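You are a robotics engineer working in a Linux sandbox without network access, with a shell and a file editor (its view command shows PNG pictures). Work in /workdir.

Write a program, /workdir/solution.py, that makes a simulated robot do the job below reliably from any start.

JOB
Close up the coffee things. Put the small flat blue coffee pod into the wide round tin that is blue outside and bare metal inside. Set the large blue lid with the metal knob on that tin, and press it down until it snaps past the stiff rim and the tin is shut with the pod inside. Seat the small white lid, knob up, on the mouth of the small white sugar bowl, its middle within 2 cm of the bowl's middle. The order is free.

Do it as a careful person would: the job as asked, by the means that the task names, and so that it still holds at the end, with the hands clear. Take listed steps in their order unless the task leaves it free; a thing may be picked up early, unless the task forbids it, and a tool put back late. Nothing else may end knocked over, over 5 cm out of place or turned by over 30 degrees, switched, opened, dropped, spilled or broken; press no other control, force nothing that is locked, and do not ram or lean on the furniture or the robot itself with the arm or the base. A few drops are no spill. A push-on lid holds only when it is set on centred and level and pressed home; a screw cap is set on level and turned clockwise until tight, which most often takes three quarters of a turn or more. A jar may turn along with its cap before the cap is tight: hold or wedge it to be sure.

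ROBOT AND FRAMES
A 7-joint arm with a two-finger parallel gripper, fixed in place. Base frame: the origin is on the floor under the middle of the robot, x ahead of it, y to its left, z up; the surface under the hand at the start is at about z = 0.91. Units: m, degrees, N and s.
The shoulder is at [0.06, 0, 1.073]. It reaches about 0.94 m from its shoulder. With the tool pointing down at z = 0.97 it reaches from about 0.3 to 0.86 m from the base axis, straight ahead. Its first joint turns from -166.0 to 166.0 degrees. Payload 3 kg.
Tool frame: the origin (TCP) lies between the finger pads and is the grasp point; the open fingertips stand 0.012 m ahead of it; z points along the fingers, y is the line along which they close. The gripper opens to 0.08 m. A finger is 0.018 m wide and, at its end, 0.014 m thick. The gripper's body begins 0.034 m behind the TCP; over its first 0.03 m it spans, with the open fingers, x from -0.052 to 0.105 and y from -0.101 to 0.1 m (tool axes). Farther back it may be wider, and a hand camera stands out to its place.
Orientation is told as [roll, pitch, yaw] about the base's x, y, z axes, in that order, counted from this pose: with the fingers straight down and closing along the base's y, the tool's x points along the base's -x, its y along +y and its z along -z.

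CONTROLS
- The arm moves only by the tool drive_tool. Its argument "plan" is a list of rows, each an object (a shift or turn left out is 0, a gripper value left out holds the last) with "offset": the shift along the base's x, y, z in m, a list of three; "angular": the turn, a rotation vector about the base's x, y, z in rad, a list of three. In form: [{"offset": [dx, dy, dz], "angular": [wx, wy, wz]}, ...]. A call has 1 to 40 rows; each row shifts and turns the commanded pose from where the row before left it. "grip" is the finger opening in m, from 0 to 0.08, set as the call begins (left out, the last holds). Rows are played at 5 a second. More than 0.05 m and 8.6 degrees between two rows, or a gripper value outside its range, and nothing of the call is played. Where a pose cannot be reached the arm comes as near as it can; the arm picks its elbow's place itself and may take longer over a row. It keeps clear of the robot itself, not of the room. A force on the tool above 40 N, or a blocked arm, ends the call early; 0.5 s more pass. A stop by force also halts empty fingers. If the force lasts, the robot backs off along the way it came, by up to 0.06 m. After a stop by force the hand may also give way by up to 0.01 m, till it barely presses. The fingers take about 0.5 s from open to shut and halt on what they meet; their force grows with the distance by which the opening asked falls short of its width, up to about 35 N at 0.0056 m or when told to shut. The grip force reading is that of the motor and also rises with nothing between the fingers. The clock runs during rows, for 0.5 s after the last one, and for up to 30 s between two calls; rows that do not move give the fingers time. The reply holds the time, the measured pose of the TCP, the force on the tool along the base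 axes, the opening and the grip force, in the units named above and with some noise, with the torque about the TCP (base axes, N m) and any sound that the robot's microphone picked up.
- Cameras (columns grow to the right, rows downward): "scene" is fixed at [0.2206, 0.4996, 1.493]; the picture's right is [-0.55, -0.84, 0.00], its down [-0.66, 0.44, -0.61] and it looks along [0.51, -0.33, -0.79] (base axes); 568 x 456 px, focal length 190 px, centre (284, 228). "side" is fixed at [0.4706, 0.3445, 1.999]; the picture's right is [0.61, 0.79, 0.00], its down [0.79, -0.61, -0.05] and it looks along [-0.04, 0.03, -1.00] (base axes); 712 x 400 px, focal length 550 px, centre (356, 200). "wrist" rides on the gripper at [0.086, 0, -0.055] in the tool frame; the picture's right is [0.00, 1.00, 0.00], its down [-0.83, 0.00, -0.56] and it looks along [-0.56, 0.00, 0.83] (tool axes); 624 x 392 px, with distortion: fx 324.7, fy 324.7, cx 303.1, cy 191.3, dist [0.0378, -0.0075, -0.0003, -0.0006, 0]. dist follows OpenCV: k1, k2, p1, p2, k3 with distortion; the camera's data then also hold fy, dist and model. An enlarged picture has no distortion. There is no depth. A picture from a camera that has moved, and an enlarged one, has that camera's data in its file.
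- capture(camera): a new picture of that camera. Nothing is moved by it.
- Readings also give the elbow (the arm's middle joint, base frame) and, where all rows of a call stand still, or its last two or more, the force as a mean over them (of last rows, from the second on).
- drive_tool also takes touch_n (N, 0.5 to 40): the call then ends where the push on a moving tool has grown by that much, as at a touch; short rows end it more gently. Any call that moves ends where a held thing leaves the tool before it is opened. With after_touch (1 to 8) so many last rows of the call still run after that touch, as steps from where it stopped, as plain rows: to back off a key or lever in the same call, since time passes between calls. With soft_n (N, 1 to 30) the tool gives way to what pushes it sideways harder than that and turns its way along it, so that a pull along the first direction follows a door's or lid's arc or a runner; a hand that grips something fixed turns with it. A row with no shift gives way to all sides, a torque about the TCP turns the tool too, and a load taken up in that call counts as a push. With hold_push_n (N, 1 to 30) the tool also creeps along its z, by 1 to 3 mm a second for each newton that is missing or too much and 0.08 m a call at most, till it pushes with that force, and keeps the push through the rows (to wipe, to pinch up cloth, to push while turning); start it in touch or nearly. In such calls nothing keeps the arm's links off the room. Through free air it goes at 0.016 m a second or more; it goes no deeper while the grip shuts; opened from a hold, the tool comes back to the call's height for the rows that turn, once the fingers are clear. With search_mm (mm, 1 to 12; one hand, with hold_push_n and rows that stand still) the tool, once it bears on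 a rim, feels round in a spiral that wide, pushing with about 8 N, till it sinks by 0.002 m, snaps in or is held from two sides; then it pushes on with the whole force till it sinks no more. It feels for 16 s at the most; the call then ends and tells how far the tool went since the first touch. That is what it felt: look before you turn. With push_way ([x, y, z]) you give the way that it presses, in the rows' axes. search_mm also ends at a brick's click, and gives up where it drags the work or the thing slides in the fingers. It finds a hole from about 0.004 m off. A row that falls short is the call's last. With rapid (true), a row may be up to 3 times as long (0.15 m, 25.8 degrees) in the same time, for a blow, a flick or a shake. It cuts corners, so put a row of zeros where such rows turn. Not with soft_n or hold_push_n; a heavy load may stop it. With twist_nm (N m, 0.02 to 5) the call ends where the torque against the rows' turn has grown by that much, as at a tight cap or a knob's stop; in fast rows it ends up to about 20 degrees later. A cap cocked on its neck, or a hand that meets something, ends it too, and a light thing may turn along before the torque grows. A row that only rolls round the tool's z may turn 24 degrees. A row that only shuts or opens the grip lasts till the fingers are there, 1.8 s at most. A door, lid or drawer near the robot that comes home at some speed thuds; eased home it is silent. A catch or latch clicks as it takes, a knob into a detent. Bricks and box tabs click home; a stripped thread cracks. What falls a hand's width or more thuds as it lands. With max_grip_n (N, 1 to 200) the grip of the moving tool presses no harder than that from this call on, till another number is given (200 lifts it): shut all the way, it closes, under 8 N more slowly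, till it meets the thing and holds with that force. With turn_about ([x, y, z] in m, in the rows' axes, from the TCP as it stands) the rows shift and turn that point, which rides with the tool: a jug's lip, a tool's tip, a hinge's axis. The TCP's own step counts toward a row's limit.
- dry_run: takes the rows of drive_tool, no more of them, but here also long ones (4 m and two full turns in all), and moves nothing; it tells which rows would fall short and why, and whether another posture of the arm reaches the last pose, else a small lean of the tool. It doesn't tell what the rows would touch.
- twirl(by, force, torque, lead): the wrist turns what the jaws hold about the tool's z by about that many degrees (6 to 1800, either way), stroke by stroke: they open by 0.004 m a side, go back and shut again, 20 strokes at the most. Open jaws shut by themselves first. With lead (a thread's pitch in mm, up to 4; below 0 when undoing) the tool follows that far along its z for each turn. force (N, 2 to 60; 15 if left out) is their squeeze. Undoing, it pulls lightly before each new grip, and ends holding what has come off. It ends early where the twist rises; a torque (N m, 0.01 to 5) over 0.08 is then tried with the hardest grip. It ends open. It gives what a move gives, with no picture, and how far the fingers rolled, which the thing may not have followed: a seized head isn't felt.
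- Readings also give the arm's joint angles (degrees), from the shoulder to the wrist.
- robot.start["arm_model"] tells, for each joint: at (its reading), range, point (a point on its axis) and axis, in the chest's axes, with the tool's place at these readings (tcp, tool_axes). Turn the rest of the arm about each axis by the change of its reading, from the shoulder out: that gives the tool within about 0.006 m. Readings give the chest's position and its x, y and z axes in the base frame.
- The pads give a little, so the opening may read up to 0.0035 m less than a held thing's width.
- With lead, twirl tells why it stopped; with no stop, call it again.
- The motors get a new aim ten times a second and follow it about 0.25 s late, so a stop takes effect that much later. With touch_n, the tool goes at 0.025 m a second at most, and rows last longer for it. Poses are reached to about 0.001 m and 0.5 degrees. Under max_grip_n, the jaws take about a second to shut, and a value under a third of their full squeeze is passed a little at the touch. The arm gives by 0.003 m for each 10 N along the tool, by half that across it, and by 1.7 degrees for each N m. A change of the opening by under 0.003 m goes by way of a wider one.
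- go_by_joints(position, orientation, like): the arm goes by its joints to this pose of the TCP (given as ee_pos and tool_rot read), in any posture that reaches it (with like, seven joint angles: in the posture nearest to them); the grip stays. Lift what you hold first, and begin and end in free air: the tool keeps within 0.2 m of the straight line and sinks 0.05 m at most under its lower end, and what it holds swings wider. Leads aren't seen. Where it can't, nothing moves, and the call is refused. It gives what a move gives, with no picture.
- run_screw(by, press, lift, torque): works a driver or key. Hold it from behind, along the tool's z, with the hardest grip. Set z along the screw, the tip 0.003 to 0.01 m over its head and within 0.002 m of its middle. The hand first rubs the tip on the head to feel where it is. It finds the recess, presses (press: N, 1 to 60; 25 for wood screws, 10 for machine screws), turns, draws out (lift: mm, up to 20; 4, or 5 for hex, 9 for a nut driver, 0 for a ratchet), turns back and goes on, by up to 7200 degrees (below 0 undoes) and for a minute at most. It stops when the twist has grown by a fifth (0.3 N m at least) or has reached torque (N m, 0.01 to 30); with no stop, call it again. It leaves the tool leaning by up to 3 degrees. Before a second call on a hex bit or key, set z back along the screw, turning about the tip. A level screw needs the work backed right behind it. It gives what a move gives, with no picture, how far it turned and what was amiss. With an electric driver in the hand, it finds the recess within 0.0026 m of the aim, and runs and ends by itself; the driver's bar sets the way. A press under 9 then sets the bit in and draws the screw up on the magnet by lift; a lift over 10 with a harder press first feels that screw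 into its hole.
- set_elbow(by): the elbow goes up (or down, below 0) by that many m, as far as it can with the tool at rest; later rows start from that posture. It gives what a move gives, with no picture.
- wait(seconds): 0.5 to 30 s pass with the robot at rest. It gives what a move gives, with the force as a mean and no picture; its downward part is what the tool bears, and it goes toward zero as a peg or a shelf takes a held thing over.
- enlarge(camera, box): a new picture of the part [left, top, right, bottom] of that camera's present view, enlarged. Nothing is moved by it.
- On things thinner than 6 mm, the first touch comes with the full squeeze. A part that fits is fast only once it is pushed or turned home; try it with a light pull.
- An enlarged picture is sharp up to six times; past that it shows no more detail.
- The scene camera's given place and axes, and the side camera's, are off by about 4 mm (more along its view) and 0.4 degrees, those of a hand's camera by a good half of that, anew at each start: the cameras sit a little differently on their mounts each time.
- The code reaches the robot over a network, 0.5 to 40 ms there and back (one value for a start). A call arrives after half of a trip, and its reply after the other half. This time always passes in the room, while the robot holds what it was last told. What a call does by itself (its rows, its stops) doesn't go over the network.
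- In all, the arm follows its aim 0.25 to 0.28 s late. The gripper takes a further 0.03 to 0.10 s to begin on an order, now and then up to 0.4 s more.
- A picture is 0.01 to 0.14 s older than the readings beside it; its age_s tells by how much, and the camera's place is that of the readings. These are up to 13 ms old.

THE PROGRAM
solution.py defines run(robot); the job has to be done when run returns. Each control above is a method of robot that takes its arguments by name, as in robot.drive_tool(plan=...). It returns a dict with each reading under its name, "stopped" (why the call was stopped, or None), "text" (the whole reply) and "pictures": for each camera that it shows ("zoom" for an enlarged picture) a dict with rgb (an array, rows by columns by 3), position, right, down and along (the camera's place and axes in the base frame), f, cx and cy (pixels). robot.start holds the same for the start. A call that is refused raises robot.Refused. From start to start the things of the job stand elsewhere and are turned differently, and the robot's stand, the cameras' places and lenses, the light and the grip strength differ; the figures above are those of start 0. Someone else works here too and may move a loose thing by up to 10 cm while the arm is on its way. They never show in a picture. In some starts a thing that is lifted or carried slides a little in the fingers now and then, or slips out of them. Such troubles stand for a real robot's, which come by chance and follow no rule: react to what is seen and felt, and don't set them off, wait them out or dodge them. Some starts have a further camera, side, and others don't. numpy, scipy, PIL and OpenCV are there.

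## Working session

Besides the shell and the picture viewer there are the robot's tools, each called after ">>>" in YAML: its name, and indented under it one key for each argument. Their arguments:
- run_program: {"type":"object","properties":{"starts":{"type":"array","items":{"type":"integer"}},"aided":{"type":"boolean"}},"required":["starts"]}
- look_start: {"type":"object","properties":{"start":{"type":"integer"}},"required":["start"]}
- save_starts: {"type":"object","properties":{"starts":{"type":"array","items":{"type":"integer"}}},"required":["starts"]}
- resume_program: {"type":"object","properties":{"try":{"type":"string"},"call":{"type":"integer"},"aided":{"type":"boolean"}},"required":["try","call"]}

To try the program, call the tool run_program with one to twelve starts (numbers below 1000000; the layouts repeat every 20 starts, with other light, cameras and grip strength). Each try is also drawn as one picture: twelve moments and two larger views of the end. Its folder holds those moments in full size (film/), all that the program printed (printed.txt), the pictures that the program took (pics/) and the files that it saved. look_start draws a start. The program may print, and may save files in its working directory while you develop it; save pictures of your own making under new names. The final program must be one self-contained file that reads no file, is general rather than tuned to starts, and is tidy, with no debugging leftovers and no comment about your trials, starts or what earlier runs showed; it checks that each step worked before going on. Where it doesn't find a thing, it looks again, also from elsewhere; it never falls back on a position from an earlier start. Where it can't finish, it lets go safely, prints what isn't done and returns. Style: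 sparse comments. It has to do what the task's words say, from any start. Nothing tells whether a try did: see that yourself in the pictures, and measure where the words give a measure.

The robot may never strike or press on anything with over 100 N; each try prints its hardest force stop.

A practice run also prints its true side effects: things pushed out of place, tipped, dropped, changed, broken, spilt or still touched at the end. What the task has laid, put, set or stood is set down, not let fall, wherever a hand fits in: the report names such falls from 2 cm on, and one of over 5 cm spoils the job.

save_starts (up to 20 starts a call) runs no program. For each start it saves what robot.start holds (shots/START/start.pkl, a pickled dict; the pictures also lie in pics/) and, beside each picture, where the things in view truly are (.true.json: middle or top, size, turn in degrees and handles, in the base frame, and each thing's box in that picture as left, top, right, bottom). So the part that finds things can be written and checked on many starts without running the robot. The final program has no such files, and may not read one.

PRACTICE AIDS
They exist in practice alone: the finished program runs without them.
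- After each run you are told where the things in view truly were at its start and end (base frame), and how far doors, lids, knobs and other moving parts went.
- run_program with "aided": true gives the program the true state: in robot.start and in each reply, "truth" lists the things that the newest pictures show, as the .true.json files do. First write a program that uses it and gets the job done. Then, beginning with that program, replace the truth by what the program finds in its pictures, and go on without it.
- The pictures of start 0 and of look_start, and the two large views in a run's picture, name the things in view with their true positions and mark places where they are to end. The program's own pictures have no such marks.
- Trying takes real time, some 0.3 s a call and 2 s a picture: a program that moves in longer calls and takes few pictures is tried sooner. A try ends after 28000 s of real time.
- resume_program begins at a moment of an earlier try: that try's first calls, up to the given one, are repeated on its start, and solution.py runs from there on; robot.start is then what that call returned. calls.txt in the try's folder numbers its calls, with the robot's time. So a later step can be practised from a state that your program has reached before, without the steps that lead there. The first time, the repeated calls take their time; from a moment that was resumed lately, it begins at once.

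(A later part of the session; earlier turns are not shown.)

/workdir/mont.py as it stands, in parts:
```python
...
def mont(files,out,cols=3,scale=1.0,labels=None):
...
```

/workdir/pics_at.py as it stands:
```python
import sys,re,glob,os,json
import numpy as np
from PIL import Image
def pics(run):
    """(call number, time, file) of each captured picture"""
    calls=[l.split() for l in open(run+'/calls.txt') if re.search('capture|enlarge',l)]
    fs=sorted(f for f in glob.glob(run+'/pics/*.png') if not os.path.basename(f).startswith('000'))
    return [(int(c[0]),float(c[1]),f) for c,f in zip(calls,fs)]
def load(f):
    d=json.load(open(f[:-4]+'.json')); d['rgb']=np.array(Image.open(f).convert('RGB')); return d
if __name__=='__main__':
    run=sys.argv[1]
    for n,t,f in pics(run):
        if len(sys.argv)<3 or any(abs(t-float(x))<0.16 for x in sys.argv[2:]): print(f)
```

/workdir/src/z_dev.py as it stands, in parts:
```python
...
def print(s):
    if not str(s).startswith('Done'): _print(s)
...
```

>>> run_program:
  starts: [52000,52001,52002,52003,52004,52005,52006,52007,52008,52009]

```text
start 52000: the program ran to its end; ended at 164 s after 180 calls; force stops 0; side effects: none; picture: runs/035_start52000/film.png
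truly, at the start (base frame, m): decaf pod middle [0.338, 0.314, 0.915], turned 38.0 degrees; biscuit tin middle [0.416, 0.594, 0.952], turned 74.0 degrees; sugar bowl lid middle [0.479, 0.3, 0.928], turned -130.0 degrees; sugar bowl middle [0.378, 0.2, 0.942], turned 160.0 degrees
truly, at the end (base frame, m): decaf pod middle [0.378, 0.624, 0.919], turned 111.0 degrees; biscuit tin middle [0.417, 0.595, 0.952], turned 74.0 degrees; sugar bowl lid middle [0.378, 0.201, 0.986], turned -134.0 degrees; sugar bowl middle [0.378, 0.2, 0.942], turned 160.0 degrees; lid middle [0.416, 0.595, 0.997], turned -115.0 degrees; sponge middle [0.778, 0.226, 0.926]
truly, parts that move: sink unit cupboard door turns from 0 (shut) to 94 (open) degrees: 0 at the start, 0 to 0 on the way, 0 at the end; tap lever turns from 0 (shut) to 40 (open) degrees: -0 at the start, -0 to -0 on the way, -0 at the end; tap spout turns from 0 (shut) to 60 (open) degrees: 0 at the start, 0 to 0 on the way, 0 at the end
Setback: it slipped out of the fingers
Setback: it slipped out of the fingers
Freeing the hand: stopped in row 2: the held thing left the tool; the commanded pose is now the measured one
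Done: pod in the tin
Done: tin shut
Done: lid on the sugar bowl

start 52001: the program ran to its end; ended at 127 s after 133 calls; force stops 0; side effects: none; picture: runs/035_start52001/film.png
truly, at the start (base frame, m): decaf pod middle [0.255, 0.347, 0.915], turned 109.0 degrees; biscuit tin middle [0.461, 0.535, 0.952], turned -149.0 degrees; sugar bowl lid middle [0.452, 0.094, 0.928], turned 31.0 degrees; sugar bowl middle [0.375, 0.228, 0.942], turned 13.0 degrees; lid middle [0.588, 0.277, 0.927], turned -135.0 degrees
truly, at the end (base frame, m): decaf pod middle [0.425, 0.568, 0.919], turned 53.0 degrees; biscuit tin middle [0.462, 0.533, 0.952], turned -149.0 degrees; sugar bowl lid middle [0.375, 0.227, 0.986], turned 50.0 degrees; sugar bowl middle [0.375, 0.228, 0.942], turned 13.0 degrees; lid middle [0.461, 0.533, 0.997], turned -111.0 degrees; sponge middle [0.813, 0.191, 0.926]
truly, parts that move: tap lever turns from 0 (shut) to 40 (open) degrees: -0 at the start, -0 to -0 on the way, -0 at the end
Done: pod in the tin
Done: tin shut
Done: lid on the sugar bowl

start 52002: the program ran to its end; ended at 132 s after 133 calls; force stops 0; side effects: none; picture: runs/035_start52002/film.png
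truly, at the start (base frame, m): decaf pod middle [0.278, 0.269, 0.915], turned 10.0 degrees; biscuit tin middle [0.329, 0.608, 0.952], turned -42.0 degrees; sugar bowl lid middle [0.488, 0.165, 0.928], turned 107.0 degrees; sugar bowl middle [0.308, 0.373, 0.942], turned -141.0 degrees
truly, at the end (base frame, m): decaf pod middle [0.287, 0.633, 0.919], turned -23.0 degrees; biscuit tin middle [0.328, 0.607, 0.952], turned -42.0 degrees; sugar bowl lid middle [0.308, 0.374, 0.986], turned 137.0 degrees; sugar bowl middle [0.308, 0.373, 0.942], turned -141.0 degrees; lid middle [0.328, 0.608, 0.997], turned -104.0 degrees
truly, parts that move: sink unit cupboard door turns from 0 (shut) to 94 (open) degrees: 0 at the start, 0 to 0 on the way, 0 at the end; tap lever turns from 0 (shut) to 40 (open) degrees: -0 at the start, -0 to -0 on the way, -0 at the end; tap spout turns from 0 (shut) to 60 (open) degrees: 0 at the start, 0 to 0 on the way, 0 at the end
Done: pod in the tin
Done: tin shut
Done: lid on the sugar bowl

start 52003: the program ran to its end; ended at 127 s after 130 calls; force stops 0; side effects: none; picture: runs/035_start52003/film.png
truly, at the start (base frame, m): decaf pod middle [0.375, 0.706, 0.915], turned 136.0 degrees; biscuit tin middle [0.45, 0.561, 0.952], turned -130.0 degrees; sugar bowl lid middle [0.467, 0.149, 0.928], turned 98.0 degrees; sugar bowl middle [0.506, 0.332, 0.942], turned 162.0 degrees
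truly, at the end (base frame, m): decaf pod middle [0.416, 0.593, 0.919], turned -166.0 degrees; biscuit tin middle [0.452, 0.563, 0.952], turned -130.0 degrees; sugar bowl lid middle [0.505, 0.332, 0.986], turned 113.0 degrees; sugar bowl middle [0.506, 0.332, 0.942], turned 162.0 degrees; lid middle [0.452, 0.563, 0.997], turned -117.0 degrees; sponge middle [0.778, 0.226, 0.926]
truly, parts that move: tap lever turns from 0 (shut) to 40 (open) degrees: -0 at the start, -0 to -0 on the way, -0 at the end; tap spout turns from 0 (shut) to 60 (open) degrees: 0 at the start, 0 to 0 on the way, 0 at the end
Done: pod in the tin
Done: tin shut
Done: lid on the sugar bowl

start 52004: the program ran to its end; ended at 248 s after 259 calls; force stops 0; side effects: none; picture: runs/035_start52004/film.png
truly, at the start (base frame, m): decaf pod middle [0.192, 0.328, 0.915], turned 46.0 degrees; biscuit tin middle [0.332, 0.577, 0.952], turned 131.0 degrees; sugar bowl lid middle [0.514, 0.162, 0.928], turned -65.0 degrees; sugar bowl middle [0.356, 0.331, 0.942], turned -18.0 degrees; lid middle [0.608, 0.368, 0.927], turned -135.0 degrees
truly, at the end (base frame, m): decaf pod middle [0.287, 0.609, 0.919], turned 30.0 degrees; biscuit tin middle [0.332, 0.58, 0.952], turned 131.0 degrees; sugar bowl lid middle [0.355, 0.331, 0.986], turned 88.0 degrees; sugar bowl middle [0.355, 0.332, 0.942], turned -18.0 degrees; lid middle [0.332, 0.58, 0.997], turned -106.0 degrees
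truly, parts that move: tap lever turns from 0 (shut) to 40 (open) degrees: -0 at the start, -0 to -0 on the way, -0 at the end; tap spout turns from 0 (shut) to 60 (open) degrees: 0 at the start, 0 to 0 on the way, 0 at the end
Setback: it slipped out of the fingers
Setback: it slipped out of the fingers
Freeing the hand: stopped in row 3: the held thing left the tool; the commanded pose is now the measured one
Setback: the white lid stands proud of its seat
Setback: the white lid lay badly and is put down for a better grip
Done: pod in the tin
Done: tin shut
Done: lid on the sugar bowl

start 52005: the program ran to its end; ended at 135 s after 137 calls; force stops 0; side effects: none; picture: runs/035_start52005/film.png
truly, at the start (base frame, m): decaf pod middle [0.493, 0.274, 0.915], turned -127.0 degrees; biscuit tin middle [0.76, 0.195, 0.952], turned 86.0 degrees; sugar bowl lid middle [0.586, -0.125, 0.928], turned 1.0 degrees; sugar bowl middle [0.558, 0.158, 0.942], turned 118.0 degrees
truly, at the end (base frame, m): decaf pod middle [0.75, 0.243, 0.919], turned -173.0 degrees; biscuit tin middle [0.76, 0.194, 0.952], turned 86.0 degrees; sugar bowl lid middle [0.557, 0.156, 0.986], turned 29.0 degrees; sugar bowl middle [0.558, 0.158, 0.942], turned 118.0 degrees; lid middle [0.761, 0.194, 0.997], turned -164.0 degrees
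truly, parts that move: tap lever turns from 0 (shut) to 40 (open) degrees: -0 at the start, -0 to -0 on the way, -0 at the end; tap spout turns from 0 (shut) to 60 (open) degrees: 0 at the start, 0 to 0 on the way, 0 at the end
Setback: the pod is not where it should be
Done: pod in the tin
Done: tin shut
Done: lid on the sugar bowl

start 52006: the program ran to its end; ended at 197 s after 212 calls; force stops 0; side effects: none; picture: runs/035_start52006/film.png
truly, at the start (base frame, m): decaf pod middle [0.215, 0.392, 0.915], turned -26.0 degrees; biscuit tin middle [0.414, 0.644, 0.952], turned -32.0 degrees; sugar bowl lid middle [0.467, 0.185, 0.928], turned -34.0 degrees; sugar bowl middle [0.339, 0.286, 0.942], turned -43.0 degrees
truly, at the end (base frame, m): decaf pod middle [0.374, 0.671, 0.919], turned 44.0 degrees; biscuit tin middle [0.414, 0.642, 0.952], turned -32.0 degrees; sugar bowl lid middle [0.339, 0.286, 0.986], turned -14.0 degrees; sugar bowl middle [0.339, 0.286, 0.942], turned -43.0 degrees; lid middle [0.414, 0.642, 0.997], turned -114.0 degrees
truly, parts that move: tap spout turns from 0 (shut) to 60 (open) degrees: 0 at the start, 0 to 0 on the way, 0 at the end; spray bottle trigger turns from 0 (shut) to 20 (open) degrees: -0 at the start, -0 to -0 on the way, -0 at the end; tap lever turns from 0 (shut) to 40 (open) degrees: -0 at the start, -0 to -0 on the way, -0 at the end
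Setback: the pod is not where it should be
Setback: the pod has slid in the fingers
Setback: it slipped out of the fingers
Freeing the hand: stopped in row 3: the held thing left the tool; the commanded pose is now the measured one
Done: pod in the tin
Done: tin shut
Done: lid on the sugar bowl

start 52007: the program ran to its end; ended at 151 s after 161 calls; force stops 0; side effects: none; picture: runs/035_start52007/film.png
truly, at the start (base frame, m): decaf pod middle [0.19, 0.421, 0.915], turned 109.0 degrees; biscuit tin middle [0.344, 0.551, 0.952], turned 47.0 degrees; sugar bowl lid middle [0.561, 0.144, 0.928], turned 153.0 degrees; sugar bowl middle [0.326, 0.299, 0.942], turned 64.0 degrees
truly, at the end (base frame, m): decaf pod middle [0.309, 0.576, 0.919], turned 81.0 degrees; biscuit tin middle [0.347, 0.548, 0.952], turned 48.0 degrees; sugar bowl lid middle [0.327, 0.299, 0.986], turned 177.0 degrees; sugar bowl middle [0.326, 0.299, 0.942], turned 64.0 degrees; lid middle [0.347, 0.548, 0.999], turned -105.0 degrees
truly, parts that move: tap lever turns from 0 (shut) to 40 (open) degrees: -0 at the start, -0 to -0 on the way, -0 at the end; tap spout turns from 0 (shut) to 60 (open) degrees: 0 at the start, 0 to 0 on the way, 0 at the end
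Setback: the pod has slid in the fingers
Freeing the hand: it slipped out of the fingers
Done: pod in the tin
Done: tin shut
Done: lid on the sugar bowl

start 52008: the program ran to its end; ended at 142 s after 143 calls; force stops 0; side effects: none; picture: runs/035_start52008/film.png
truly, at the start (base frame, m): decaf pod middle [0.246, 0.392, 0.915], turned 134.0 degrees; biscuit tin middle [0.358, 0.602, 0.952], turned -71.0 degrees; sugar bowl lid middle [0.436, 0.198, 0.928], turned 37.0 degrees; sugar bowl middle [0.282, 0.288, 0.942], turned -1.0 degrees; lid middle [0.557, 0.317, 0.927], turned -135.0 degrees
truly, at the end (base frame, m): decaf pod middle [0.321, 0.631, 0.919], turned -153.0 degrees; biscuit tin middle [0.357, 0.603, 0.952], turned -71.0 degrees; sugar bowl lid middle [0.282, 0.289, 0.986], turned 67.0 degrees; sugar bowl middle [0.282, 0.288, 0.942], turned -1.0 degrees; lid middle [0.357, 0.604, 0.999], turned -107.0 degrees
truly, parts that move: tap spout turns from 0 (shut) to 60 (open) degrees: 0 at the start, 0 to 0 on the way, 0 at the end; tap lever turns from 0 (shut) to 40 (open) degrees: -0 at the start, -0 to -0 on the way, -0 at the end
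Setback: the white lid is not where it should be
Done: pod in the tin
Done: tin shut
Done: lid on the sugar bowl

start 52009: the program ran to its end; ended at 201 s after 214 calls; force stops 0; side effects: none; picture: runs/035_start52009/film.png
truly, at the start (base frame, m): decaf pod middle [0.286, 0.33, 0.915], turned 134.0 degrees; biscuit tin middle [0.336, 0.524, 0.952], turned -119.0 degrees; sugar bowl lid middle [0.389, 0.151, 0.928], turned 4.0 degrees; sugar bowl middle [0.141, 0.381, 0.942], turned -126.0 degrees
truly, at the end (base frame, m): decaf pod middle [0.301, 0.549, 0.919], turned 45.0 degrees; biscuit tin middle [0.338, 0.525, 0.952], turned -119.0 degrees; sugar bowl lid middle [0.14, 0.381, 0.986], turned 49.0 degrees; sugar bowl middle [0.141, 0.381, 0.942], turned -126.0 degrees; lid middle [0.339, 0.524, 0.997], turned -109.0 degrees
truly, parts that move: spray bottle trigger turns from 0 (shut) to 20 (open) degrees: -0 at the start, -0 to -0 on the way, -0 at the end; tap lever turns from 0 (shut) to 40 (open) degrees: -0 at the start, -0 to -0 on the way, -0 at the end
Setback: the pod has slid in the fingers
Setback: the white lid is not where it should be
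Done: pod in the tin
Done: tin shut
Done: lid on the sugar bowl
```

View /workdir/runs/035_start52004/film.png

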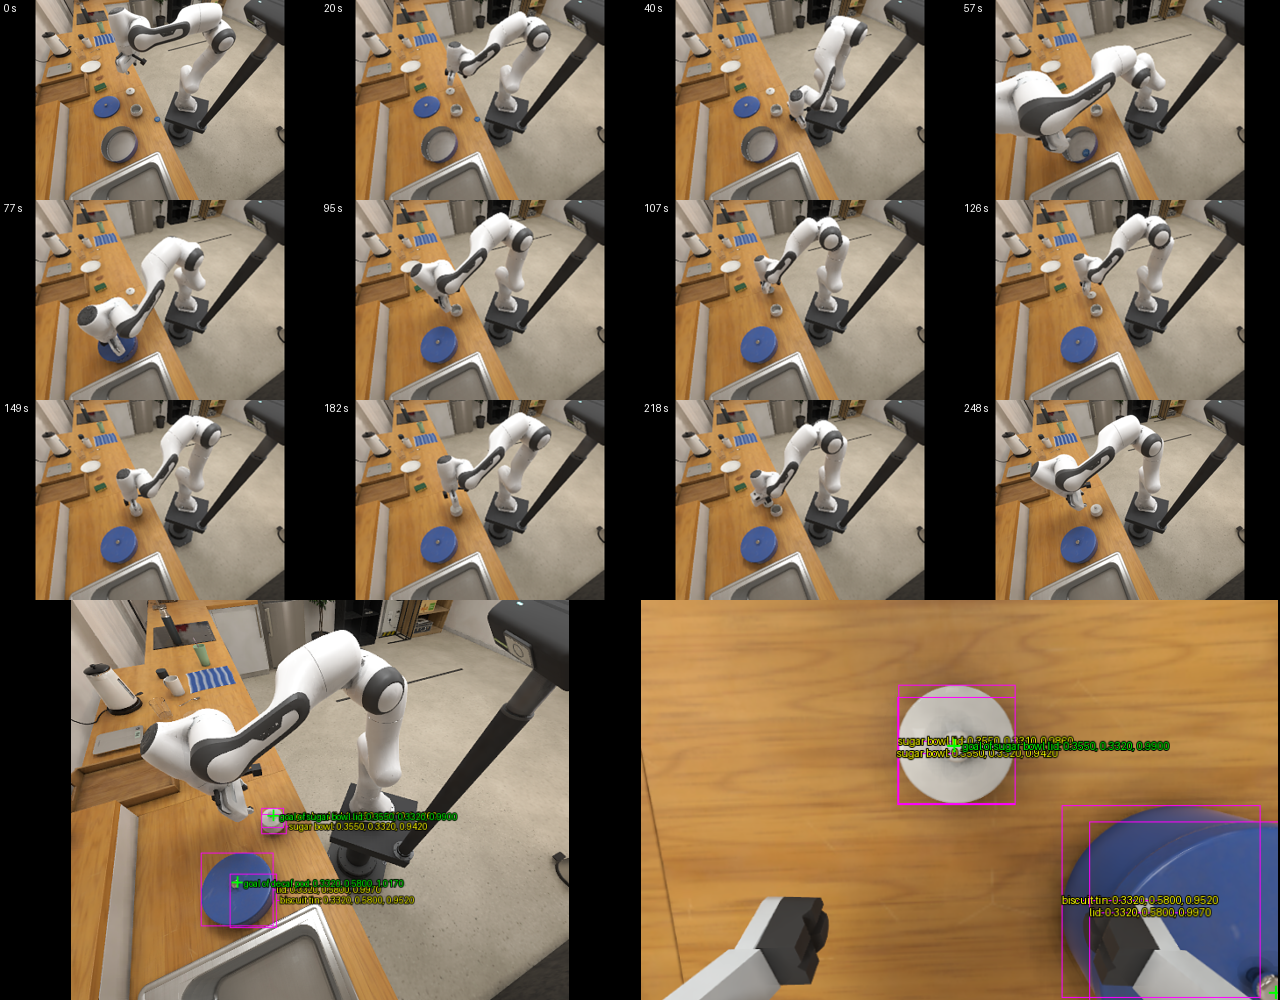

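```bash
cd /workdir && cat seq.py; cat mont.py; cat grips.py; sed -n 130,215p runs/035_start52004/calls.txt | grep -v dry_run | tr '\n' ';'; ls runs/035_start52004/pics | grep png | tr '\n' ' '
```

```text
import sys,json
from pics_at import pics
for n,t,f in pics(sys.argv[1]):
    if float(sys.argv[2])<=t<=float(sys.argv[3]) and 'wrist' in f: print(n,t,f.split('/')[-1][:3],[round(x,3) for x in json.load(open(f[:-4]+'.json'))['position']],end=' | ')
print()
import sys,cv2,numpy as np
def mont(files,out,cols=3,scale=1.0,labels=None):
    ims=[cv2.imread(f) if isinstance(f,str) else f for f in files]
    h=max(i.shape[0] for i in ims); w=max(i.shape[1] for i in ims)
    rows=(len(ims)+cols-1)//cols
    M=np.zeros((rows*h,cols*w,3),np.uint8)
    for k,i in enumerate(ims):
        i=i.copy()
        lab=labels[k] if labels else (files[k][-30:] if isinstance(files[k],str) else str(k))
        cv2.putText(i,str(lab),(4,16),0,0.55,(0,0,0),3);cv2.putText(i,str(lab),(4,16),0,0.55,(0,255,255),1)
        M[(k//cols)*h:(k//cols)*h+i.shape[0],(k%cols)*w:(k%cols)*w+i.shape[1]]=i
    if scale!=1: M=cv2.resize(M,None,fx=scale,fy=scale,interpolation=cv2.INTER_AREA)
    cv2.imwrite(out,M)
if __name__=='__main__':
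    mont(sys.argv[4:],sys.argv[1],int(sys.argv[2]),float(sys.argv[3]))
import sys,glob,json,numpy as np
from PIL import Image
for run in sorted(glob.glob('runs/'+sys.argv[1])):
    out=[]
    for f in sorted(glob.glob(run+'/pics/*_wrist.json')):
        z=json.load(open(f))['position'][2]
        if z<0.9812: out.append(f'pod({(z-0.055-0.922)*1e3:.1f})')
        elif 0.994<z<0.9995:
            p=np.array(Image.open(f[:-5]+'.png').convert('RGB')).astype(int)[200,300]; out.append('blue' if p[2]>p[0]+20 else 'white')
    print(run[5:],*out)
130 120.2 s drive_tool;131 121.0 s drive_tool;132 121.0 s enlarge;133 121.0 s enlarge;134 121.0 s capture;135 122.5 s drive_tool;136 123.8 s drive_tool;137 123.9 s capture;138 125.0 s drive_tool;139 126.1 s drive_tool;140 127.0 s drive_tool;142 128.1 s drive_tool;143 128.1 s capture;145 130.1 s drive_tool;146 130.1 s capture;148 132.1 s drive_tool;149 132.1 s capture;151 133.4 s drive_tool;152 133.4 s capture;153 136.6 s drive_tool;154 137.3 s drive_tool;155 137.3 s enlarge;156 137.3 s enlarge;157 137.4 s capture;158 139.1 s drive_tool;159 140.4 s drive_tool;160 140.4 s capture;161 141.4 s drive_tool;163 144.3 s drive_tool;164 144.3 s capture;165 144.3 s capture;166 145.3 s drive_tool;167 146.0 s drive_tool;168 146.7 s drive_tool;169 147.4 s drive_tool;170 148.2 s drive_tool;171 148.9 s drive_tool;172 149.6 s drive_tool;173 152.0 s drive_tool;174 152.0 s capture;175 153.4 s drive_tool;176 154.1 s drive_tool;177 155.8 s drive_tool;178 156.5 s drive_tool;179 157.4 s drive_tool;181 158.6 s drive_tool;182 158.6 s capture;184 162.3 s drive_tool;185 162.3 s capture;187 165.5 s drive_tool;188 165.5 s capture;190 168.6 s drive_tool;191 168.6 s capture;192 170.5 s go_by_joints;194 174.8 s drive_tool;195 174.8 s capture;197 181.6 s drive_tool;198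 185.0 s drive_tool;199 185.0 s enlarge;200 185.0 s enlarge;201 186.7 s drive_tool;202 188.0 s drive_tool;203 188.0 s capture;204 189.2 s drive_tool;205 189.2 s enlarge;206 189.2 s enlarge;208 194.2 s drive_tool;209 197.9 s drive_tool;210 199.8 s drive_tool;211 201.2 s drive_tool;212 202.5 s drive_tool;214 206.8 s drive_tool;215 206.8 s capture;000_scene.png 000_side.png 000_wrist.png 003_wrist.png 007_wrist.png 010_wrist.png 013_wrist.png 017_wrist.png 020_wrist.png 024_wrist.png 027_wrist.png 031_wrist.png 034_wrist.png 039_wrist.png 042_wrist.png 046_zoom.png 047_zoom.png 048_wrist.png 051_wrist.png 055_wrist.png 057_wrist.png 063_wrist.png 067_wrist.png 070_wrist.png 073_wrist.png 080_zoom.png 081_zoom.png 082_wrist.png 088_wrist.png 093_wrist.png 099_wrist.png 108_wrist.png 112_wrist.png 115_wrist.png 118_wrist.png 122_zoom.png 123_zoom.png 124_wrist.png 128_wrist.png 136_wrist.png 140_wrist.png 143_wrist.png 146_wrist.png 151_zoom.png 152_zoom.png 153_wrist.png 156_wrist.png 163_wrist.png 166_wrist.png 169_wrist.png 173_wrist.png 176_zoom.png 177_zoom.png 178_wrist.png 181_wrist.png 186_wrist.png 187_wrist.png 197_wrist.png 206_wrist.png 209_wrist.png 212_wrist.png 216_wrist.png 220_wrist.png 225_zoom.png 226_zoom.png 229_wrist.png 231_zoom.png 232_zoom.png 243_wrist.png 246_wrist.png 249_wrist.png 252_wrist.png 256_zoom.png 257_zoom.png 258_wrist.png 262_wrist.png 266_wrist.png 267_wrist.png 277_wrist.png 279_wrist.png 282_wrist.png 290_wrist.png 
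```

```bash
cd /workdir && P=runs/035_start52004/pics; python3 mont.py m.png 3 0.7 $P/181_wrist.png $P/187_wrist.png $P/197_wrist.png $P/209_wrist.png $P/216_wrist.png $P/282_wrist.png; for n in 181 187 197 262 267 277 279 282; do python3 -c "import json;print($n,json.load(open('$P/${n}_wrist.json'))['position'])"; done; sed -n 232,262p runs/035_start52004/calls.txt | grep -v dry_run | tr '\n' ';'
```

```text
181 [0.4021, 0.1655, 0.9952]
187 [0.2914, 0.2725, 1.0831]
197 [0.2931, 0.2747, 1.0602]
262 [0.5372, 0.2414, 0.9954]
267 [0.4361, 0.3105, 1.0821]
277 [0.4367, 0.3091, 1.0625]
279 [0.4363, 0.3101, 1.0836]
282 [0.4389, 0.3064, 1.0562]
232 222.4 s drive_tool;233 222.4 s capture;234 223.4 s drive_tool;236 225.5 s drive_tool;237 225.5 s capture;238 225.5 s capture;239 226.5 s drive_tool;240 227.2 s drive_tool;241 227.9 s drive_tool;242 228.6 s drive_tool;243 229.4 s drive_tool;244 230.1 s drive_tool;245 230.8 s drive_tool;246 232.9 s drive_tool;247 232.9 s capture;248 233.7 s drive_tool;249 233.7 s capture;250 234.8 s drive_tool;251 237.4 s drive_tool;252 237.4 s capture;253 238.8 s drive_tool;254 239.5 s drive_tool;255 241.9 s drive_tool;256 242.8 s drive_tool;258 247.9 s drive_tool;259 247.9 s capture;
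```

View /workdir/m.png

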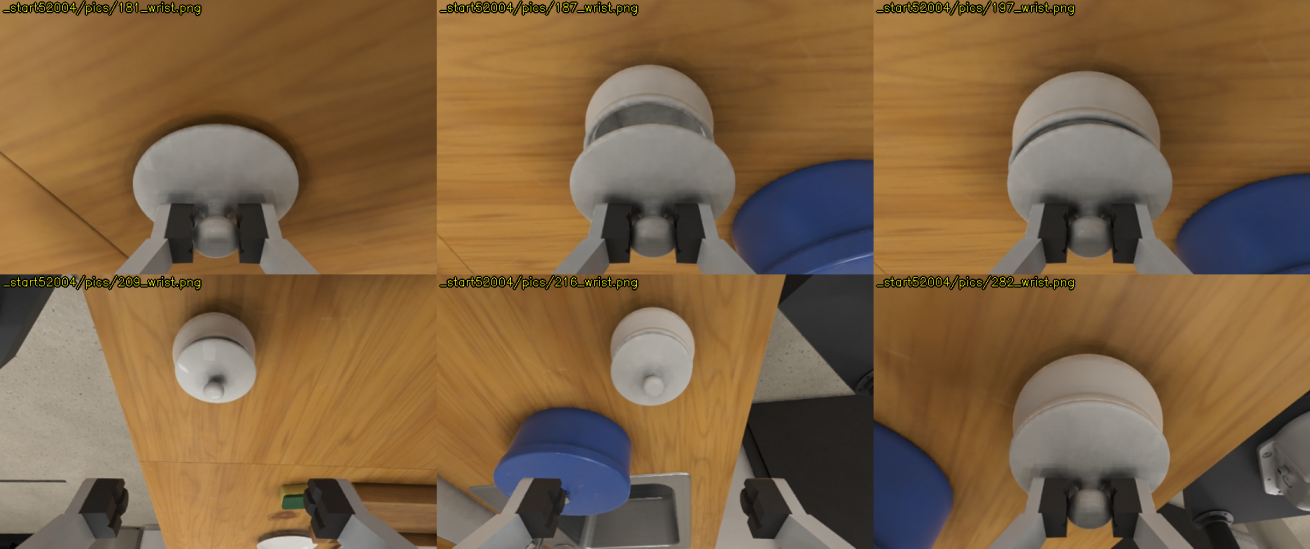

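>>> run_program:
  starts: [52010,52011,52012,52013,52014,52015,52016,52017,52018,52019]

```text
start 52010: the program ran to its end; ended at 168 s after 196 calls; force stops 0; side effects: none; picture: runs/036_start52010/film.png
truly, at the start (base frame, m): decaf pod middle [0.207, 0.496, 0.915], turned 47.0 degrees; biscuit tin middle [0.439, 0.595, 0.952], turned -130.0 degrees; sugar bowl lid middle [0.373, 0.12, 0.928], turned 138.0 degrees; sugar bowl middle [0.245, 0.245, 0.942], turned -46.0 degrees; tap spout middle [0.147, 0.945, 1.182], turned to 0.0 degrees (shut 0.0, open 60.0)
truly, at the end (base frame, m): decaf pod middle [0.405, 0.624, 0.919], turned 11.0 degrees; biscuit tin middle [0.441, 0.595, 0.952], turned -130.0 degrees; sugar bowl lid middle [0.245, 0.244, 0.986], turned 180.0 degrees; sugar bowl middle [0.245, 0.245, 0.942], turned -46.0 degrees; lid middle [0.441, 0.595, 0.997], turned -117.0 degrees
truly, parts that move: tap spout turns from 0 (shut) to 60 (open) degrees: 0 at the start, 0 to 0 on the way, 0 at the end; tap lever turns from 0 (shut) to 40 (open) degrees: -0 at the start, -0 to -0 on the way, -0 at the end
Setback: the white lid is not where it should be
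Setback: it slipped out of the fingers
Freeing the hand: stopped in row 3: the held thing left the tool; the commanded pose is now the measured one
Setback: it slipped out of the fingers
Done: pod in the tin
Done: tin shut
Done: lid on the sugar bowl

start 52011: the program ran to its end; ended at 157 s after 176 calls; force stops 0; side effects: none; picture: runs/036_start52011/film.png
truly, at the start (base frame, m): decaf pod middle [0.171, 0.471, 0.915], turned -9.0 degrees; biscuit tin middle [0.437, 0.578, 0.952], turned -160.0 degrees; sugar bowl lid middle [0.43, 0.171, 0.928], turned 158.0 degrees; sugar bowl middle [0.31, 0.377, 0.942], turned -152.0 degrees
truly, at the end (base frame, m): decaf pod middle [0.401, 0.61, 0.919], turned 39.0 degrees; biscuit tin middle [0.438, 0.58, 0.952], turned -160.0 degrees; sugar bowl lid middle [0.31, 0.376, 0.986], turned -175.0 degrees; sugar bowl middle [0.31, 0.377, 0.942], turned -151.0 degrees; lid middle [0.438, 0.58, 0.998], turned -113.0 degrees
truly, parts that move: spray bottle trigger turns from 0 (shut) to 20 (open) degrees: -0 at the start, -0 to -0 on the way, -0 at the end; tap lever turns from 0 (shut) to 40 (open) degrees: -0 at the start, -0 to -0 on the way, -0 at the end
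Setback: the pod is not where it should be
Setback: it slipped out of the fingers
Done: pod in the tin
Done: tin shut
Done: lid on the sugar bowl

start 52012: the program ran to its end; ended at 217 s after 223 calls; force stops 0; side effects: none; picture: runs/036_start52012/film.png
truly, at the start (base frame, m): decaf pod middle [0.425, 0.392, 0.915], turned -17.0 degrees; biscuit tin middle [0.424, 0.674, 0.952], turned 31.0 degrees; sugar bowl lid middle [0.44, 0.202, 0.928], turned -117.0 degrees; sugar bowl middle [0.304, 0.304, 0.942], turned 4.0 degrees
truly, at the end (base frame, m): decaf pod middle [0.388, 0.702, 0.919], turned -65.0 degrees; biscuit tin middle [0.424, 0.674, 0.952], turned 31.0 degrees; sugar bowl lid middle [0.304, 0.303, 0.986], turned -95.0 degrees; sugar bowl middle [0.304, 0.304, 0.942], turned 4.0 degrees; lid middle [0.424, 0.674, 0.997], turned -110.0 degrees
truly, parts that move: tap spout turns from 0 (shut) to 60 (open) degrees: 0 at the start, 0 to 0 on the way, 0 at the end; spray bottle trigger turns from 0 (shut) to 20 (open) degrees: -0 at the start, -0 to -0 on the way, -0 at the end; tap lever turns from 0 (shut) to 40 (open) degrees: -0 at the start, -0 to -0 on the way, -0 at the end
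Setback: it slipped out of the fingers
Freeing the hand: stopped in row 2: the held thing left the tool; the commanded pose is now the measured one
Setback: the white lid stands proud of its seat
Setback: the white lid lay badly and is put down for a better grip
Done: pod in the tin
Done: tin shut
Done: lid on the sugar bowl

start 52013: the program ran to its end; ended at 231 s after 217 calls; force stops 0; side effects: none; picture: runs/036_start52013/film.png
truly, at the start (base frame, m): decaf pod middle [0.247, 0.346, 0.915], turned 161.0 degrees; biscuit tin middle [0.426, 0.612, 0.952], turned -43.0 degrees; sugar bowl lid middle [0.394, 0.322, 0.928], turned 17.0 degrees; sugar bowl middle [0.173, 0.431, 0.942], turned -103.0 degrees; lid middle [0.607, 0.296, 0.927], turned -135.0 degrees
truly, at the end (base frame, m): decaf pod middle [0.387, 0.641, 0.919], turned 40.0 degrees; biscuit tin middle [0.426, 0.613, 0.952], turned -43.0 degrees; sugar bowl lid middle [0.137, 0.392, 0.986], turned 169.0 degrees; sugar bowl middle [0.138, 0.391, 0.942], turned -102.0 degrees; lid middle [0.426, 0.613, 0.997], turned -105.0 degrees
truly, parts that move: tap spout turns from 0 (shut) to 60 (open) degrees: 0 at the start, 0 to 0 on the way, 0 at the end; tap lever turns from 0 (shut) to 40 (open) degrees: -0 at the start, -0 to -0 on the way, -0 at the end
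Setback: the bowl has been moved
Setback: the white lid stands proud of its seat
Setback: the white lid lay badly and is put down for a better grip
Done: pod in the tin
Done: tin shut
Done: lid on the sugar bowl

start 52014: the program ran to its end; ended at 126 s after 131 calls; force stops 0; side effects: none; picture: runs/036_start52014/film.png
truly, at the start (base frame, m): decaf pod middle [0.204, 0.538, 0.915], turned 174.0 degrees; biscuit tin middle [0.412, 0.623, 0.952], turned -175.0 degrees; sugar bowl lid middle [0.453, 0.122, 0.928], turned -165.0 degrees; sugar bowl middle [0.324, 0.294, 0.942], turned -18.0 degrees; lid middle [0.576, 0.335, 0.927], turned -135.0 degrees
truly, at the end (base frame, m): decaf pod middle [0.377, 0.653, 0.919], turned 139.0 degrees; biscuit tin middle [0.413, 0.623, 0.952], turned -175.0 degrees; sugar bowl lid middle [0.323, 0.294, 0.986], turned -138.0 degrees; sugar bowl middle [0.324, 0.294, 0.942], turned -18.0 degrees; lid middle [0.413, 0.623, 0.999], turned -108.0 degrees
truly, parts that move: tap spout turns from 0 (shut) to 60 (open) degrees: 0 at the start, 0 to 0 on the way, 0 at the end; tap lever turns from 0 (shut) to 40 (open) degrees: -0 at the start, -0 to -0 on the way, -0 at the end
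Done: pod in the tin
Done: tin shut
Done: lid on the sugar bowl

start 52015: the program ran to its end; ended at 225 s after 250 calls; force stops 0; side effects: none; picture: runs/036_start52015/film.png
truly, at the start (base frame, m): decaf pod middle [0.368, 0.145, 0.915], turned -25.0 degrees; biscuit tin middle [0.816, 0.153, 0.952], turned 121.0 degrees; sugar bowl lid middle [0.452, -0.02, 0.928], turned 141.0 degrees; sugar bowl middle [0.576, -0.067, 0.942], turned -99.0 degrees; sponge middle [0.66, -0.39, 0.926]
truly, at the end (base frame, m): decaf pod middle [0.81, 0.2, 0.919], turned -9.0 degrees; biscuit tin middle [0.817, 0.152, 0.952], turned 121.0 degrees; sugar bowl lid middle [0.577, -0.066, 0.986], turned 97.0 degrees; sugar bowl middle [0.577, -0.067, 0.942], turned -100.0 degrees; lid middle [0.817, 0.152, 0.997], turned -158.0 degrees; sponge middle [0.66, -0.39, 0.926]; spray bottle middle [1.06, -0.15, 1.161], turned -90.0 degrees
truly, parts that move: spray bottle trigger turns from 0 (shut) to 20 (open) degrees: -0 at the start, -0 to -0 on the way, -0 at the end; tap lever turns from 0 (shut) to 40 (open) degrees: -0 at the start, -0 to -0 on the way, -0 at the end; sink unit cupboard door turns from 0 (shut) to 94 (open) degrees: 0 at the start, 0 to 0 on the way, 0 at the end
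Setback: the pod is not where it should be
Setback: the white lid does not go on the bowl
Done: pod in the tin
Done: tin shut
Done: lid on the sugar bowl

start 52016: the program ran to its end; ended at 136 s after 132 calls; force stops 0; side effects: none; picture: runs/036_start52016/film.png
truly, at the start (base frame, m): decaf pod middle [0.348, 0.427, 0.915], turned 42.0 degrees; biscuit tin middle [0.453, 0.642, 0.952], turned 152.0 degrees; sugar bowl lid middle [0.462, 0.209, 0.928], turned 61.0 degrees; sugar bowl middle [0.329, 0.312, 0.942], turned -28.0 degrees
truly, at the end (base frame, m): decaf pod middle [0.414, 0.67, 0.919], turned -145.0 degrees; biscuit tin middle [0.453, 0.642, 0.952], turned 152.0 degrees; sugar bowl lid middle [0.329, 0.311, 0.986], turned 80.0 degrees; sugar bowl middle [0.329, 0.312, 0.942], turned -28.0 degrees; lid middle [0.453, 0.642, 0.997], turned -108.0 degrees
truly, parts that move: tap spout turns from 0 (shut) to 60 (open) degrees: 0 at the start, 0 to 0 on the way, 0 at the end; tap lever turns from 0 (shut) to 40 (open) degrees: -0 at the start, -0 to -0 on the way, -0 at the end
Done: pod in the tin
Done: tin shut
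Done: lid on the sugar bowl

start 52017: the program ran to its end; ended at 157 s after 167 calls; force stops 0; side effects: none; picture: runs/036_start52017/film.png
truly, at the start (base frame, m): decaf pod middle [0.118, 0.459, 0.915], turned -71.0 degrees; biscuit tin middle [0.418, 0.652, 0.952], turned 69.0 degrees; sugar bowl lid middle [0.353, 0.224, 0.928], turned -148.0 degrees; sugar bowl middle [0.3, 0.383, 0.942], turned 44.0 degrees
truly, at the end (base frame, m): decaf pod middle [0.38, 0.679, 0.919], turned -114.0 degrees; biscuit tin middle [0.419, 0.65, 0.952], turned 69.0 degrees; sugar bowl lid middle [0.3, 0.384, 0.986], turned -126.0 degrees; sugar bowl middle [0.3, 0.383, 0.942], turned 44.0 degrees; lid middle [0.418, 0.65, 0.997], turned -111.0 degrees
truly, parts that move: tap spout turns from 0 (shut) to 60 (open) degrees: 0 at the start, 0 to 0 on the way, 0 at the end; tap lever turns from 0 (shut) to 40 (open) degrees: -0 at the start, -0 to -0 on the way, -0 at the end
Setback: it slipped out of the fingers
Freeing the hand: stopped in row 2: the held thing left the tool; the commanded pose is now the measured one
Done: pod in the tin
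Done: tin shut
Done: lid on the sugar bowl

start 52018: the program ran to its end; ended at 130 s after 132 calls; force stops 0; side effects: none; picture: runs/036_start52018/film.png
truly, at the start (base frame, m): decaf pod middle [0.231, 0.531, 0.915], turned -50.0 degrees; biscuit tin middle [0.392, 0.621, 0.952], turned -160.0 degrees; sugar bowl lid middle [0.477, 0.271, 0.928], turned -43.0 degrees; sugar bowl middle [0.386, 0.168, 0.942], turned 158.0 degrees; lid middle [0.598, 0.435, 0.927], turned -135.0 degrees
truly, at the end (base frame, m): decaf pod middle [0.352, 0.648, 0.919], turned -70.0 degrees; biscuit tin middle [0.391, 0.621, 0.952], turned -160.0 degrees; sugar bowl lid middle [0.387, 0.168, 0.986], turned -50.0 degrees; sugar bowl middle [0.386, 0.168, 0.942], turned 158.0 degrees; sponge middle [0.778, 0.226, 0.926]
truly, parts that move: tap spout turns from 0 (shut) to 60 (open) degrees: 0 at the start, 0 to 0 on the way, 0 at the end; spray bottle trigger turns from 0 (shut) to 20 (open) degrees: -0 at the start, -0 to -0 on the way, -0 at the end; tap lever turns from 0 (shut) to 40 (open) degrees: -0 at the start, -0 to -0 on the way, -0 at the end
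Done: pod in the tin
Done: tin shut
Done: lid on the sugar bowl

start 52019: the program ran to its end; ended at 128 s after 128 calls; force stops 0; side effects: none; picture: runs/036_start52019/film.png
truly, at the start (base frame, m): decaf pod middle [0.119, 0.536, 0.915], turned -168.0 degrees; biscuit tin middle [0.324, 0.624, 0.952], turned 17.0 degrees; sugar bowl lid middle [0.472, 0.293, 0.928], turned -53.0 degrees; sugar bowl middle [0.18, 0.444, 0.942], turned -72.0 degrees
truly, at the end (base frame, m): decaf pod middle [0.282, 0.65, 0.919], turned -116.0 degrees; biscuit tin middle [0.324, 0.624, 0.952], turned 17.0 degrees; sugar bowl lid middle [0.179, 0.445, 0.986], turned -17.0 degrees; sugar bowl middle [0.179, 0.444, 0.942], turned -72.0 degrees; lid middle [0.324, 0.624, 0.997], turned -114.0 degrees
truly, parts that move: spray bottle trigger turns from 0 (shut) to 20 (open) degrees: -0 at the start, -0 to -0 on the way, -0 at the end; tap lever turns from 0 (shut) to 40 (open) degrees: -0 at the start, -0 to -0 on the way, -0 at the end; tap spout turns from 0 (shut) to 60 (open) degrees: 0 at the start, 0 to 0 on the way, 0 at the end
Done: pod in the tin
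Done: tin shut
Done: lid on the sugar bowl
```

```bash
cd /workdir && cat > low.py <<'E'
import sys,glob,json,numpy as np
from pics_at import pics
for run in sys.argv[1:]:
    print(run)
    for n,t,f in pics(run):
        if 'wrist' in f and t>95:
            p=json.load(open(f[:-4]+'.json'))['position']
            if p[2]<1.1: print(f' {t}:{f.split("/")[-1][:3]} {p}',end='')
    print()
E
python3 low.py runs/036_start52012 runs/036_start52013 runs/036_start52015; grep -l -E "proud|does not go on" runs/02[89]_*/printed.txt runs/03[0-4]_*/printed.txt
```

```text
runs/036_start52012
 104.2:120 [0.3584, 0.1807, 1.0653] 108.9:127 [0.358, 0.1806, 1.0013] 111.8:130 [0.3586, 0.1812, 0.9965] 122.4:147 [0.3575, 0.1811, 1.0646] 126.4:152 [0.3577, 0.1821, 1.0021] 129.5:156 [0.3574, 0.1824, 0.9956] 133.4:160 [0.2354, 0.2552, 1.0839] 133.4:161 [0.2354, 0.2552, 1.0839] 138.3:167 [0.2358, 0.255, 1.0619] 176.7:203 [0.2396, 0.2499, 1.0599] 194.6:226 [0.2954, 0.348, 1.0672] 199.4:232 [0.294, 0.3476, 1.001] 202.6:236 [0.2935, 0.3477, 0.9959] 205.9:240 [0.2446, 0.2442, 1.0834] 205.9:241 [0.2446, 0.2442, 1.0834] 209.9:244 [0.245, 0.2434, 1.0548]
runs/036_start52013
 106.1:122 [0.3766, 0.542, 1.0669] 122.0:141 [0.326, 0.2686, 1.0663] 126.8:147 [0.3264, 0.2673, 1.0005] 130.6:152 [0.3264, 0.2691, 0.9962] 135.1:156 [0.108, 0.3095, 1.0831] 135.1:157 [0.108, 0.3095, 1.0831] 139.2:162 [0.1083, 0.3118, 1.0607] 176.3:197 [0.1533, 0.3016, 1.0487] 205.3:220 [0.2976, 0.5105, 1.0674] 209.3:226 [0.2973, 0.5108, 1.0011] 212.4:229 [0.2967, 0.5119, 0.9957] 215.7:233 [0.2011, 0.4463, 1.0836] 215.7:234 [0.2011, 0.4463, 1.0836] 220.0:239 [0.2008, 0.4481, 1.0536]
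runs/036_start52015
 95.6:115 [0.7222, -0.1538, 0.9956] 106.4:126 [0.7331, 0.1366, 1.068] 121.8:145 [0.3687, -0.0146, 1.0665] 125.9:150 [0.368, -0.0174, 1.0006] 129.0:154 [0.367, -0.0166, 0.995] 132.7:158 [0.4902, -0.0569, 1.0828] 132.7:159 [0.4902, -0.0569, 1.0828] 137.9:166 [0.4911, -0.0593, 1.0609] 138.7:168 [0.4916, -0.0606, 1.0804] 142.4:173 [0.4886, -0.0559, 1.0602] 143.2:175 [0.4881, -0.0579, 1.0807] 150.8:185 [0.4937, -0.0571, 1.0595] 151.5:187 [0.4925, -0.0591, 1.0795] 158.9:197 [0.4916, -0.0554, 1.0606] 159.7:199 [0.4912, -0.0543, 1.0814] 164.2:204 [0.4917, -0.0591, 1.0602] 165.0:206 [0.4918, -0.0591, 1.0804] 171.7:215 [0.4935, -0.0554, 1.0608] 172.5:217 [0.4933, -0.0541, 1.0805] 178.5:225 [0.4897, -0.0598, 1.0602] 198.1:248 [0.4099, 0.0437, 1.0665] 201.6:252 [0.4097, 0.0449, 0.9997] 205.9:257 [0.4099, 0.0447, 0.9955] 209.0:262 [0.5076, -0.0146, 1.0826] 209.0:263 [0.5076, -0.0146, 1.0826] 217.2:272 [0.5095, -0.016, 1.054]
```

```bash
cd /workdir && python3 - <<'E'
import cv2
from mont import mont
fs=[('52012',156),('52012',161),('52012',167),('52012',244),('52013',152),('52013',157),('52013',162),('52013',239),('52015',154),('52015',166),('52015',197),('52015',272)]
ims=[cv2.imread(f'runs/036_start{s}/pics/{n:03d}_wrist.png')[70:392,160:460] for s,n in fs]
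mont(ims,'m.png',4,1.0,[f'{s}/{n}' for s,n in fs])
E
sed -n 60,235p src/a_vision.py
```

```text
    def project(self, points, mount=None):
        local = self.local(points, mount)
        depth = np.maximum(local[..., 2], 1e-3)
        x, y = local[..., 0] / depth, local[..., 1] / depth
        k1, k2, p1, p2, k3 = self.dist
        r2 = np.minimum(x * x + y * y, 2.5)
        gain, skew = 1 + r2 * (k1 + r2 * (k2 + r2 * k3)), 2 * np.clip(p1 * y + p2 * x, -0.05, 0.05)
        flat = np.stack([x * (gain + skew) + p2 * r2, y * (gain + skew) + p1 * r2], -1)
        return np.clip(flat * self.focal + self.centre, -9999, 9999)

    def sample(self, pixels):
        """Colours at a table of pixels, and whether each is in open view."""
        pixels = pixels.astype(np.float32)
        return (cv2.remap(self.rgb, pixels, None, cv2.INTER_LINEAR),
                cv2.remap(self.open, pixels, None, cv2.INTER_LINEAR) > 0.99)

    def scale(self, point):
        return self.focal[0] / max(self.local(point)[2], 0.02)


def warmth(rgb):
    """About 0.5 on wood, 0 on white or metal and -0.4 on blue."""
    return (rgb[..., 0] - rgb[..., 2]) / (rgb[..., 0] + rgb[..., 2] + 12)


def is_wood(rgb):
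    return warmth(rgb) > 0.3


def silhouette(view, kind, pose):
    """The thing's points that bound it in the view, their pixels and outward directions."""
    points = np.array([RING * r + UP * h for r, h in OUTLINE[kind]])
    pixels = view.project(placed(points, pose))
    along = (np.roll(pixels, -1, 1) - np.roll(pixels, 1, 1)).reshape(-1, 2)
    pixels = pixels.reshape(-1, 2)
    hull = cv2.convexHull(pixels.astype(np.float32), returnPoints=False)[:, 0]
    out = along[hull, ::-1] * [1, -1] / (np.linalg.norm(along[hull], axis=1, keepdims=True) + 1e-9)
    out *= np.sign(np.sum(out * (pixels[hull] - pixels.mean(0)), 1, keepdims=True))
    return points.reshape(-1, 3)[hull], pixels[hull], out


@dataclass
class Edges:
    """Points of a thing's outline and the pixels at which a view shows them."""
    view: View
    points: np.ndarray
    pixels: np.ndarray
    out: np.ndarray
    testable: int
    in_all: int

    def misfit(self, pose, mount=None):
        return np.sum((self.view.project(placed(self.points, pose), mount) - self.pixels) * self.out, 1)


@dataclass
class Sighting:
    """A fitted pose, with the share on edges of the testable outline and of the whole outline."""
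    pose: np.ndarray
    match: float
    support: float


def trace(view, kind, pose, reach):
    points, pixels, out = silhouette(view, kind, pose)
    steps = np.arange(-reach - 3, reach + 3.01, 0.5)
    rgb, seen = view.sample(pixels[:, None] + steps[:, None] * out[:, None])
    warm = cv2.blur(warmth(rgb), (3, 1))
    inner, outer = warm[:, 2:-10], warm[:, 10:-2]
    chroma = cv2.GaussianBlur(rgb[..., 0] - rgb[..., 2], (7, 1), 1.2)
    slope = chroma[:, 2:] - chroma[:, :-2]
    before, here, after = slope[:, 4:-6], slope[:, 5:-5], slope[:, 6:-4]
    peak = (here >= before) & (here > after) & seen[:, :-12] & seen[:, 12:]
    merit = np.where(peak & (inner < 0.3) & (outer - inner > 0.1), here, 0)
    merit = merit / (1 + (steps[6:-6] / reach) ** 2)
    at = np.arange(len(points)), merit.argmax(1)
    shift = steps[6:-6][at[1]] + 0.25 * (after - before)[at] / np.maximum((2 * here - before - after)[at], 1e-6)
    found = merit[at] > 0
    middle = len(steps) // 2
    testable = seen[:, middle] & (found | is_wood(rgb[:, middle + 8]))
    return Edges(view, points[found], (pixels + shift[:, None] * out)[found], out[found], testable.sum(), len(points))


def fit(views, kind, guess, slack=0.012, freedom=ON_LEVEL):
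    """Lays the thing's outline on the edges within slack of the guess."""
    pose, change = np.array(guess, float), np.zeros(len(freedom))
    for share in (1, 0.5, 0.2, 0):
        reach = np.clip(share * slack * views[0].scale(pose[:3]), 2.5, 40)
        edges = [trace(view, kind, pose, reach) for view in views]
        if sum(len(e.points) for e in edges) < 8:
            return Sighting(pose, 0.0, 0.0)

        def misfit(trial):
            return np.concatenate([e.misfit(trial) for e in edges])

        error = misfit(pose)
        slopes = np.array([misfit(pose + d) - error for d in 1e-3 * freedom]).T / 1e-3
        for spread in reach * np.array([1, 0.5, 0.25, 0.2]):
            weighted = slopes.T / (1 + (error / spread) ** 2) ** 2
            change -= np.linalg.solve(weighted @ slopes + np.eye(len(change)), weighted @ error + change)
            pose = guess + change @ freedom
            error = misfit(pose)
    on_edge = np.sum(np.abs(error) < max(1.0, 0.0012 * views[0].scale(pose[:3])))
    return Sighting(pose, on_edge / sum(e.testable for e in edges), on_edge / sum(e.in_all for e in edges))


def has_colour(kind, rgb):
    warm = warmth(rgb)
    return warm < -0.06 if kind in (POD, BLUE_LID) else (warm > -0.12) & (warm < 0.26)


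def looks_right(view, kind, pose):
    radius, height = OUTLINE[kind][-1]
    rings = np.array([RING * radius * share + UP * height for share in (0.45, 0.6, 0.72, 0.92, 1.35)])
    rgb, seen = view.sample(view.project(placed(rings, pose)))
    if seen.sum(1).min() < 8:
        return False
    if has_colour(kind, rgb[:4][seen[:4]]).mean() < {POD: 0.35, BLUE_LID: 0.6}.get(kind, 0.8):
        return False
    middle, rim, around = rgb[1:3, :, 1][seen[1:3]], rgb[3, :, 1][seen[3]], np.median(rgb[4, :, 1][seen[4]])
    if kind == TIN:
        return np.percentile(rim, 25) < 1.2 * around
    if kind == BOWL:
        return np.percentile(middle, 35) < 0.85 * np.median(rim)
    if kind == WHITE_LID:
        return np.percentile(middle, 35) > 0.85 * np.median(rim) and np.median(rim) > 0.9 * around
    return True


def candidates(view, kind, level, centre, span, count=4):
    """Places on a level where a disc of the thing's size and colour shows."""
    radius, height = OUTLINE[kind][-1] if kind == TIN else max(OUTLINE[kind])
    cell = radius / 6
    ticks = np.arange(-span - 2 * radius, span + 2 * radius, cell)
    x, y = np.meshgrid(centre[0] + ticks, centre[1] + ticks)
    rgb, seen = view.sample(view.project(np.stack([x, y, 0 * x + level + height], -1)))
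    layers = np.dstack([has_colour(kind, rgb) & seen, seen]).astype(np.float32)
    apart = np.hypot(*np.mgrid[-10:11, -10:11])
    inside, outside = (cv2.filter2D(layers, -1, np.float32(m / m.sum()))
                       for m in (apart < 5.5, (apart > 6.8) & (apart < 9.5)))
    score = inside[..., 0] / (inside[..., 1] + 0.1) - (outside[..., 0] + 0.05) / (outside[..., 1] + 0.05)
    score[np.hypot(x - centre[0], y - centre[1]) > span] = 0
    for _ in range(count):
        at = np.unravel_index(score.argmax(), score.shape)
        if score[at] < 0.22:
            return
        yield np.array([x[at], y[at], level, 0, 0])
        score[np.hypot(x - x[at], y - y[at]) < 1.5 * radius] = 0


def detect(view, kind, level, centre, span, freedom=ON_LEVEL):
    """The best sighting of the thing standing on a level within span of centre, if any."""
    guesses = candidates(view, kind, level, centre, span)
    rough = [fit([view], kind, guess, 0.3 * RADIUS[kind] + 0.002) for guess in guesses]
    found = [fit([view], kind, s.pose, 0.008, freedom) for s in rough]
    found = [s for s in found if s.match > 0.5 and s.support > 0.3 and looks_right(view, kind, s.pose)]
    return max(found, key=lambda s: s.match + s.support, default=None)
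```

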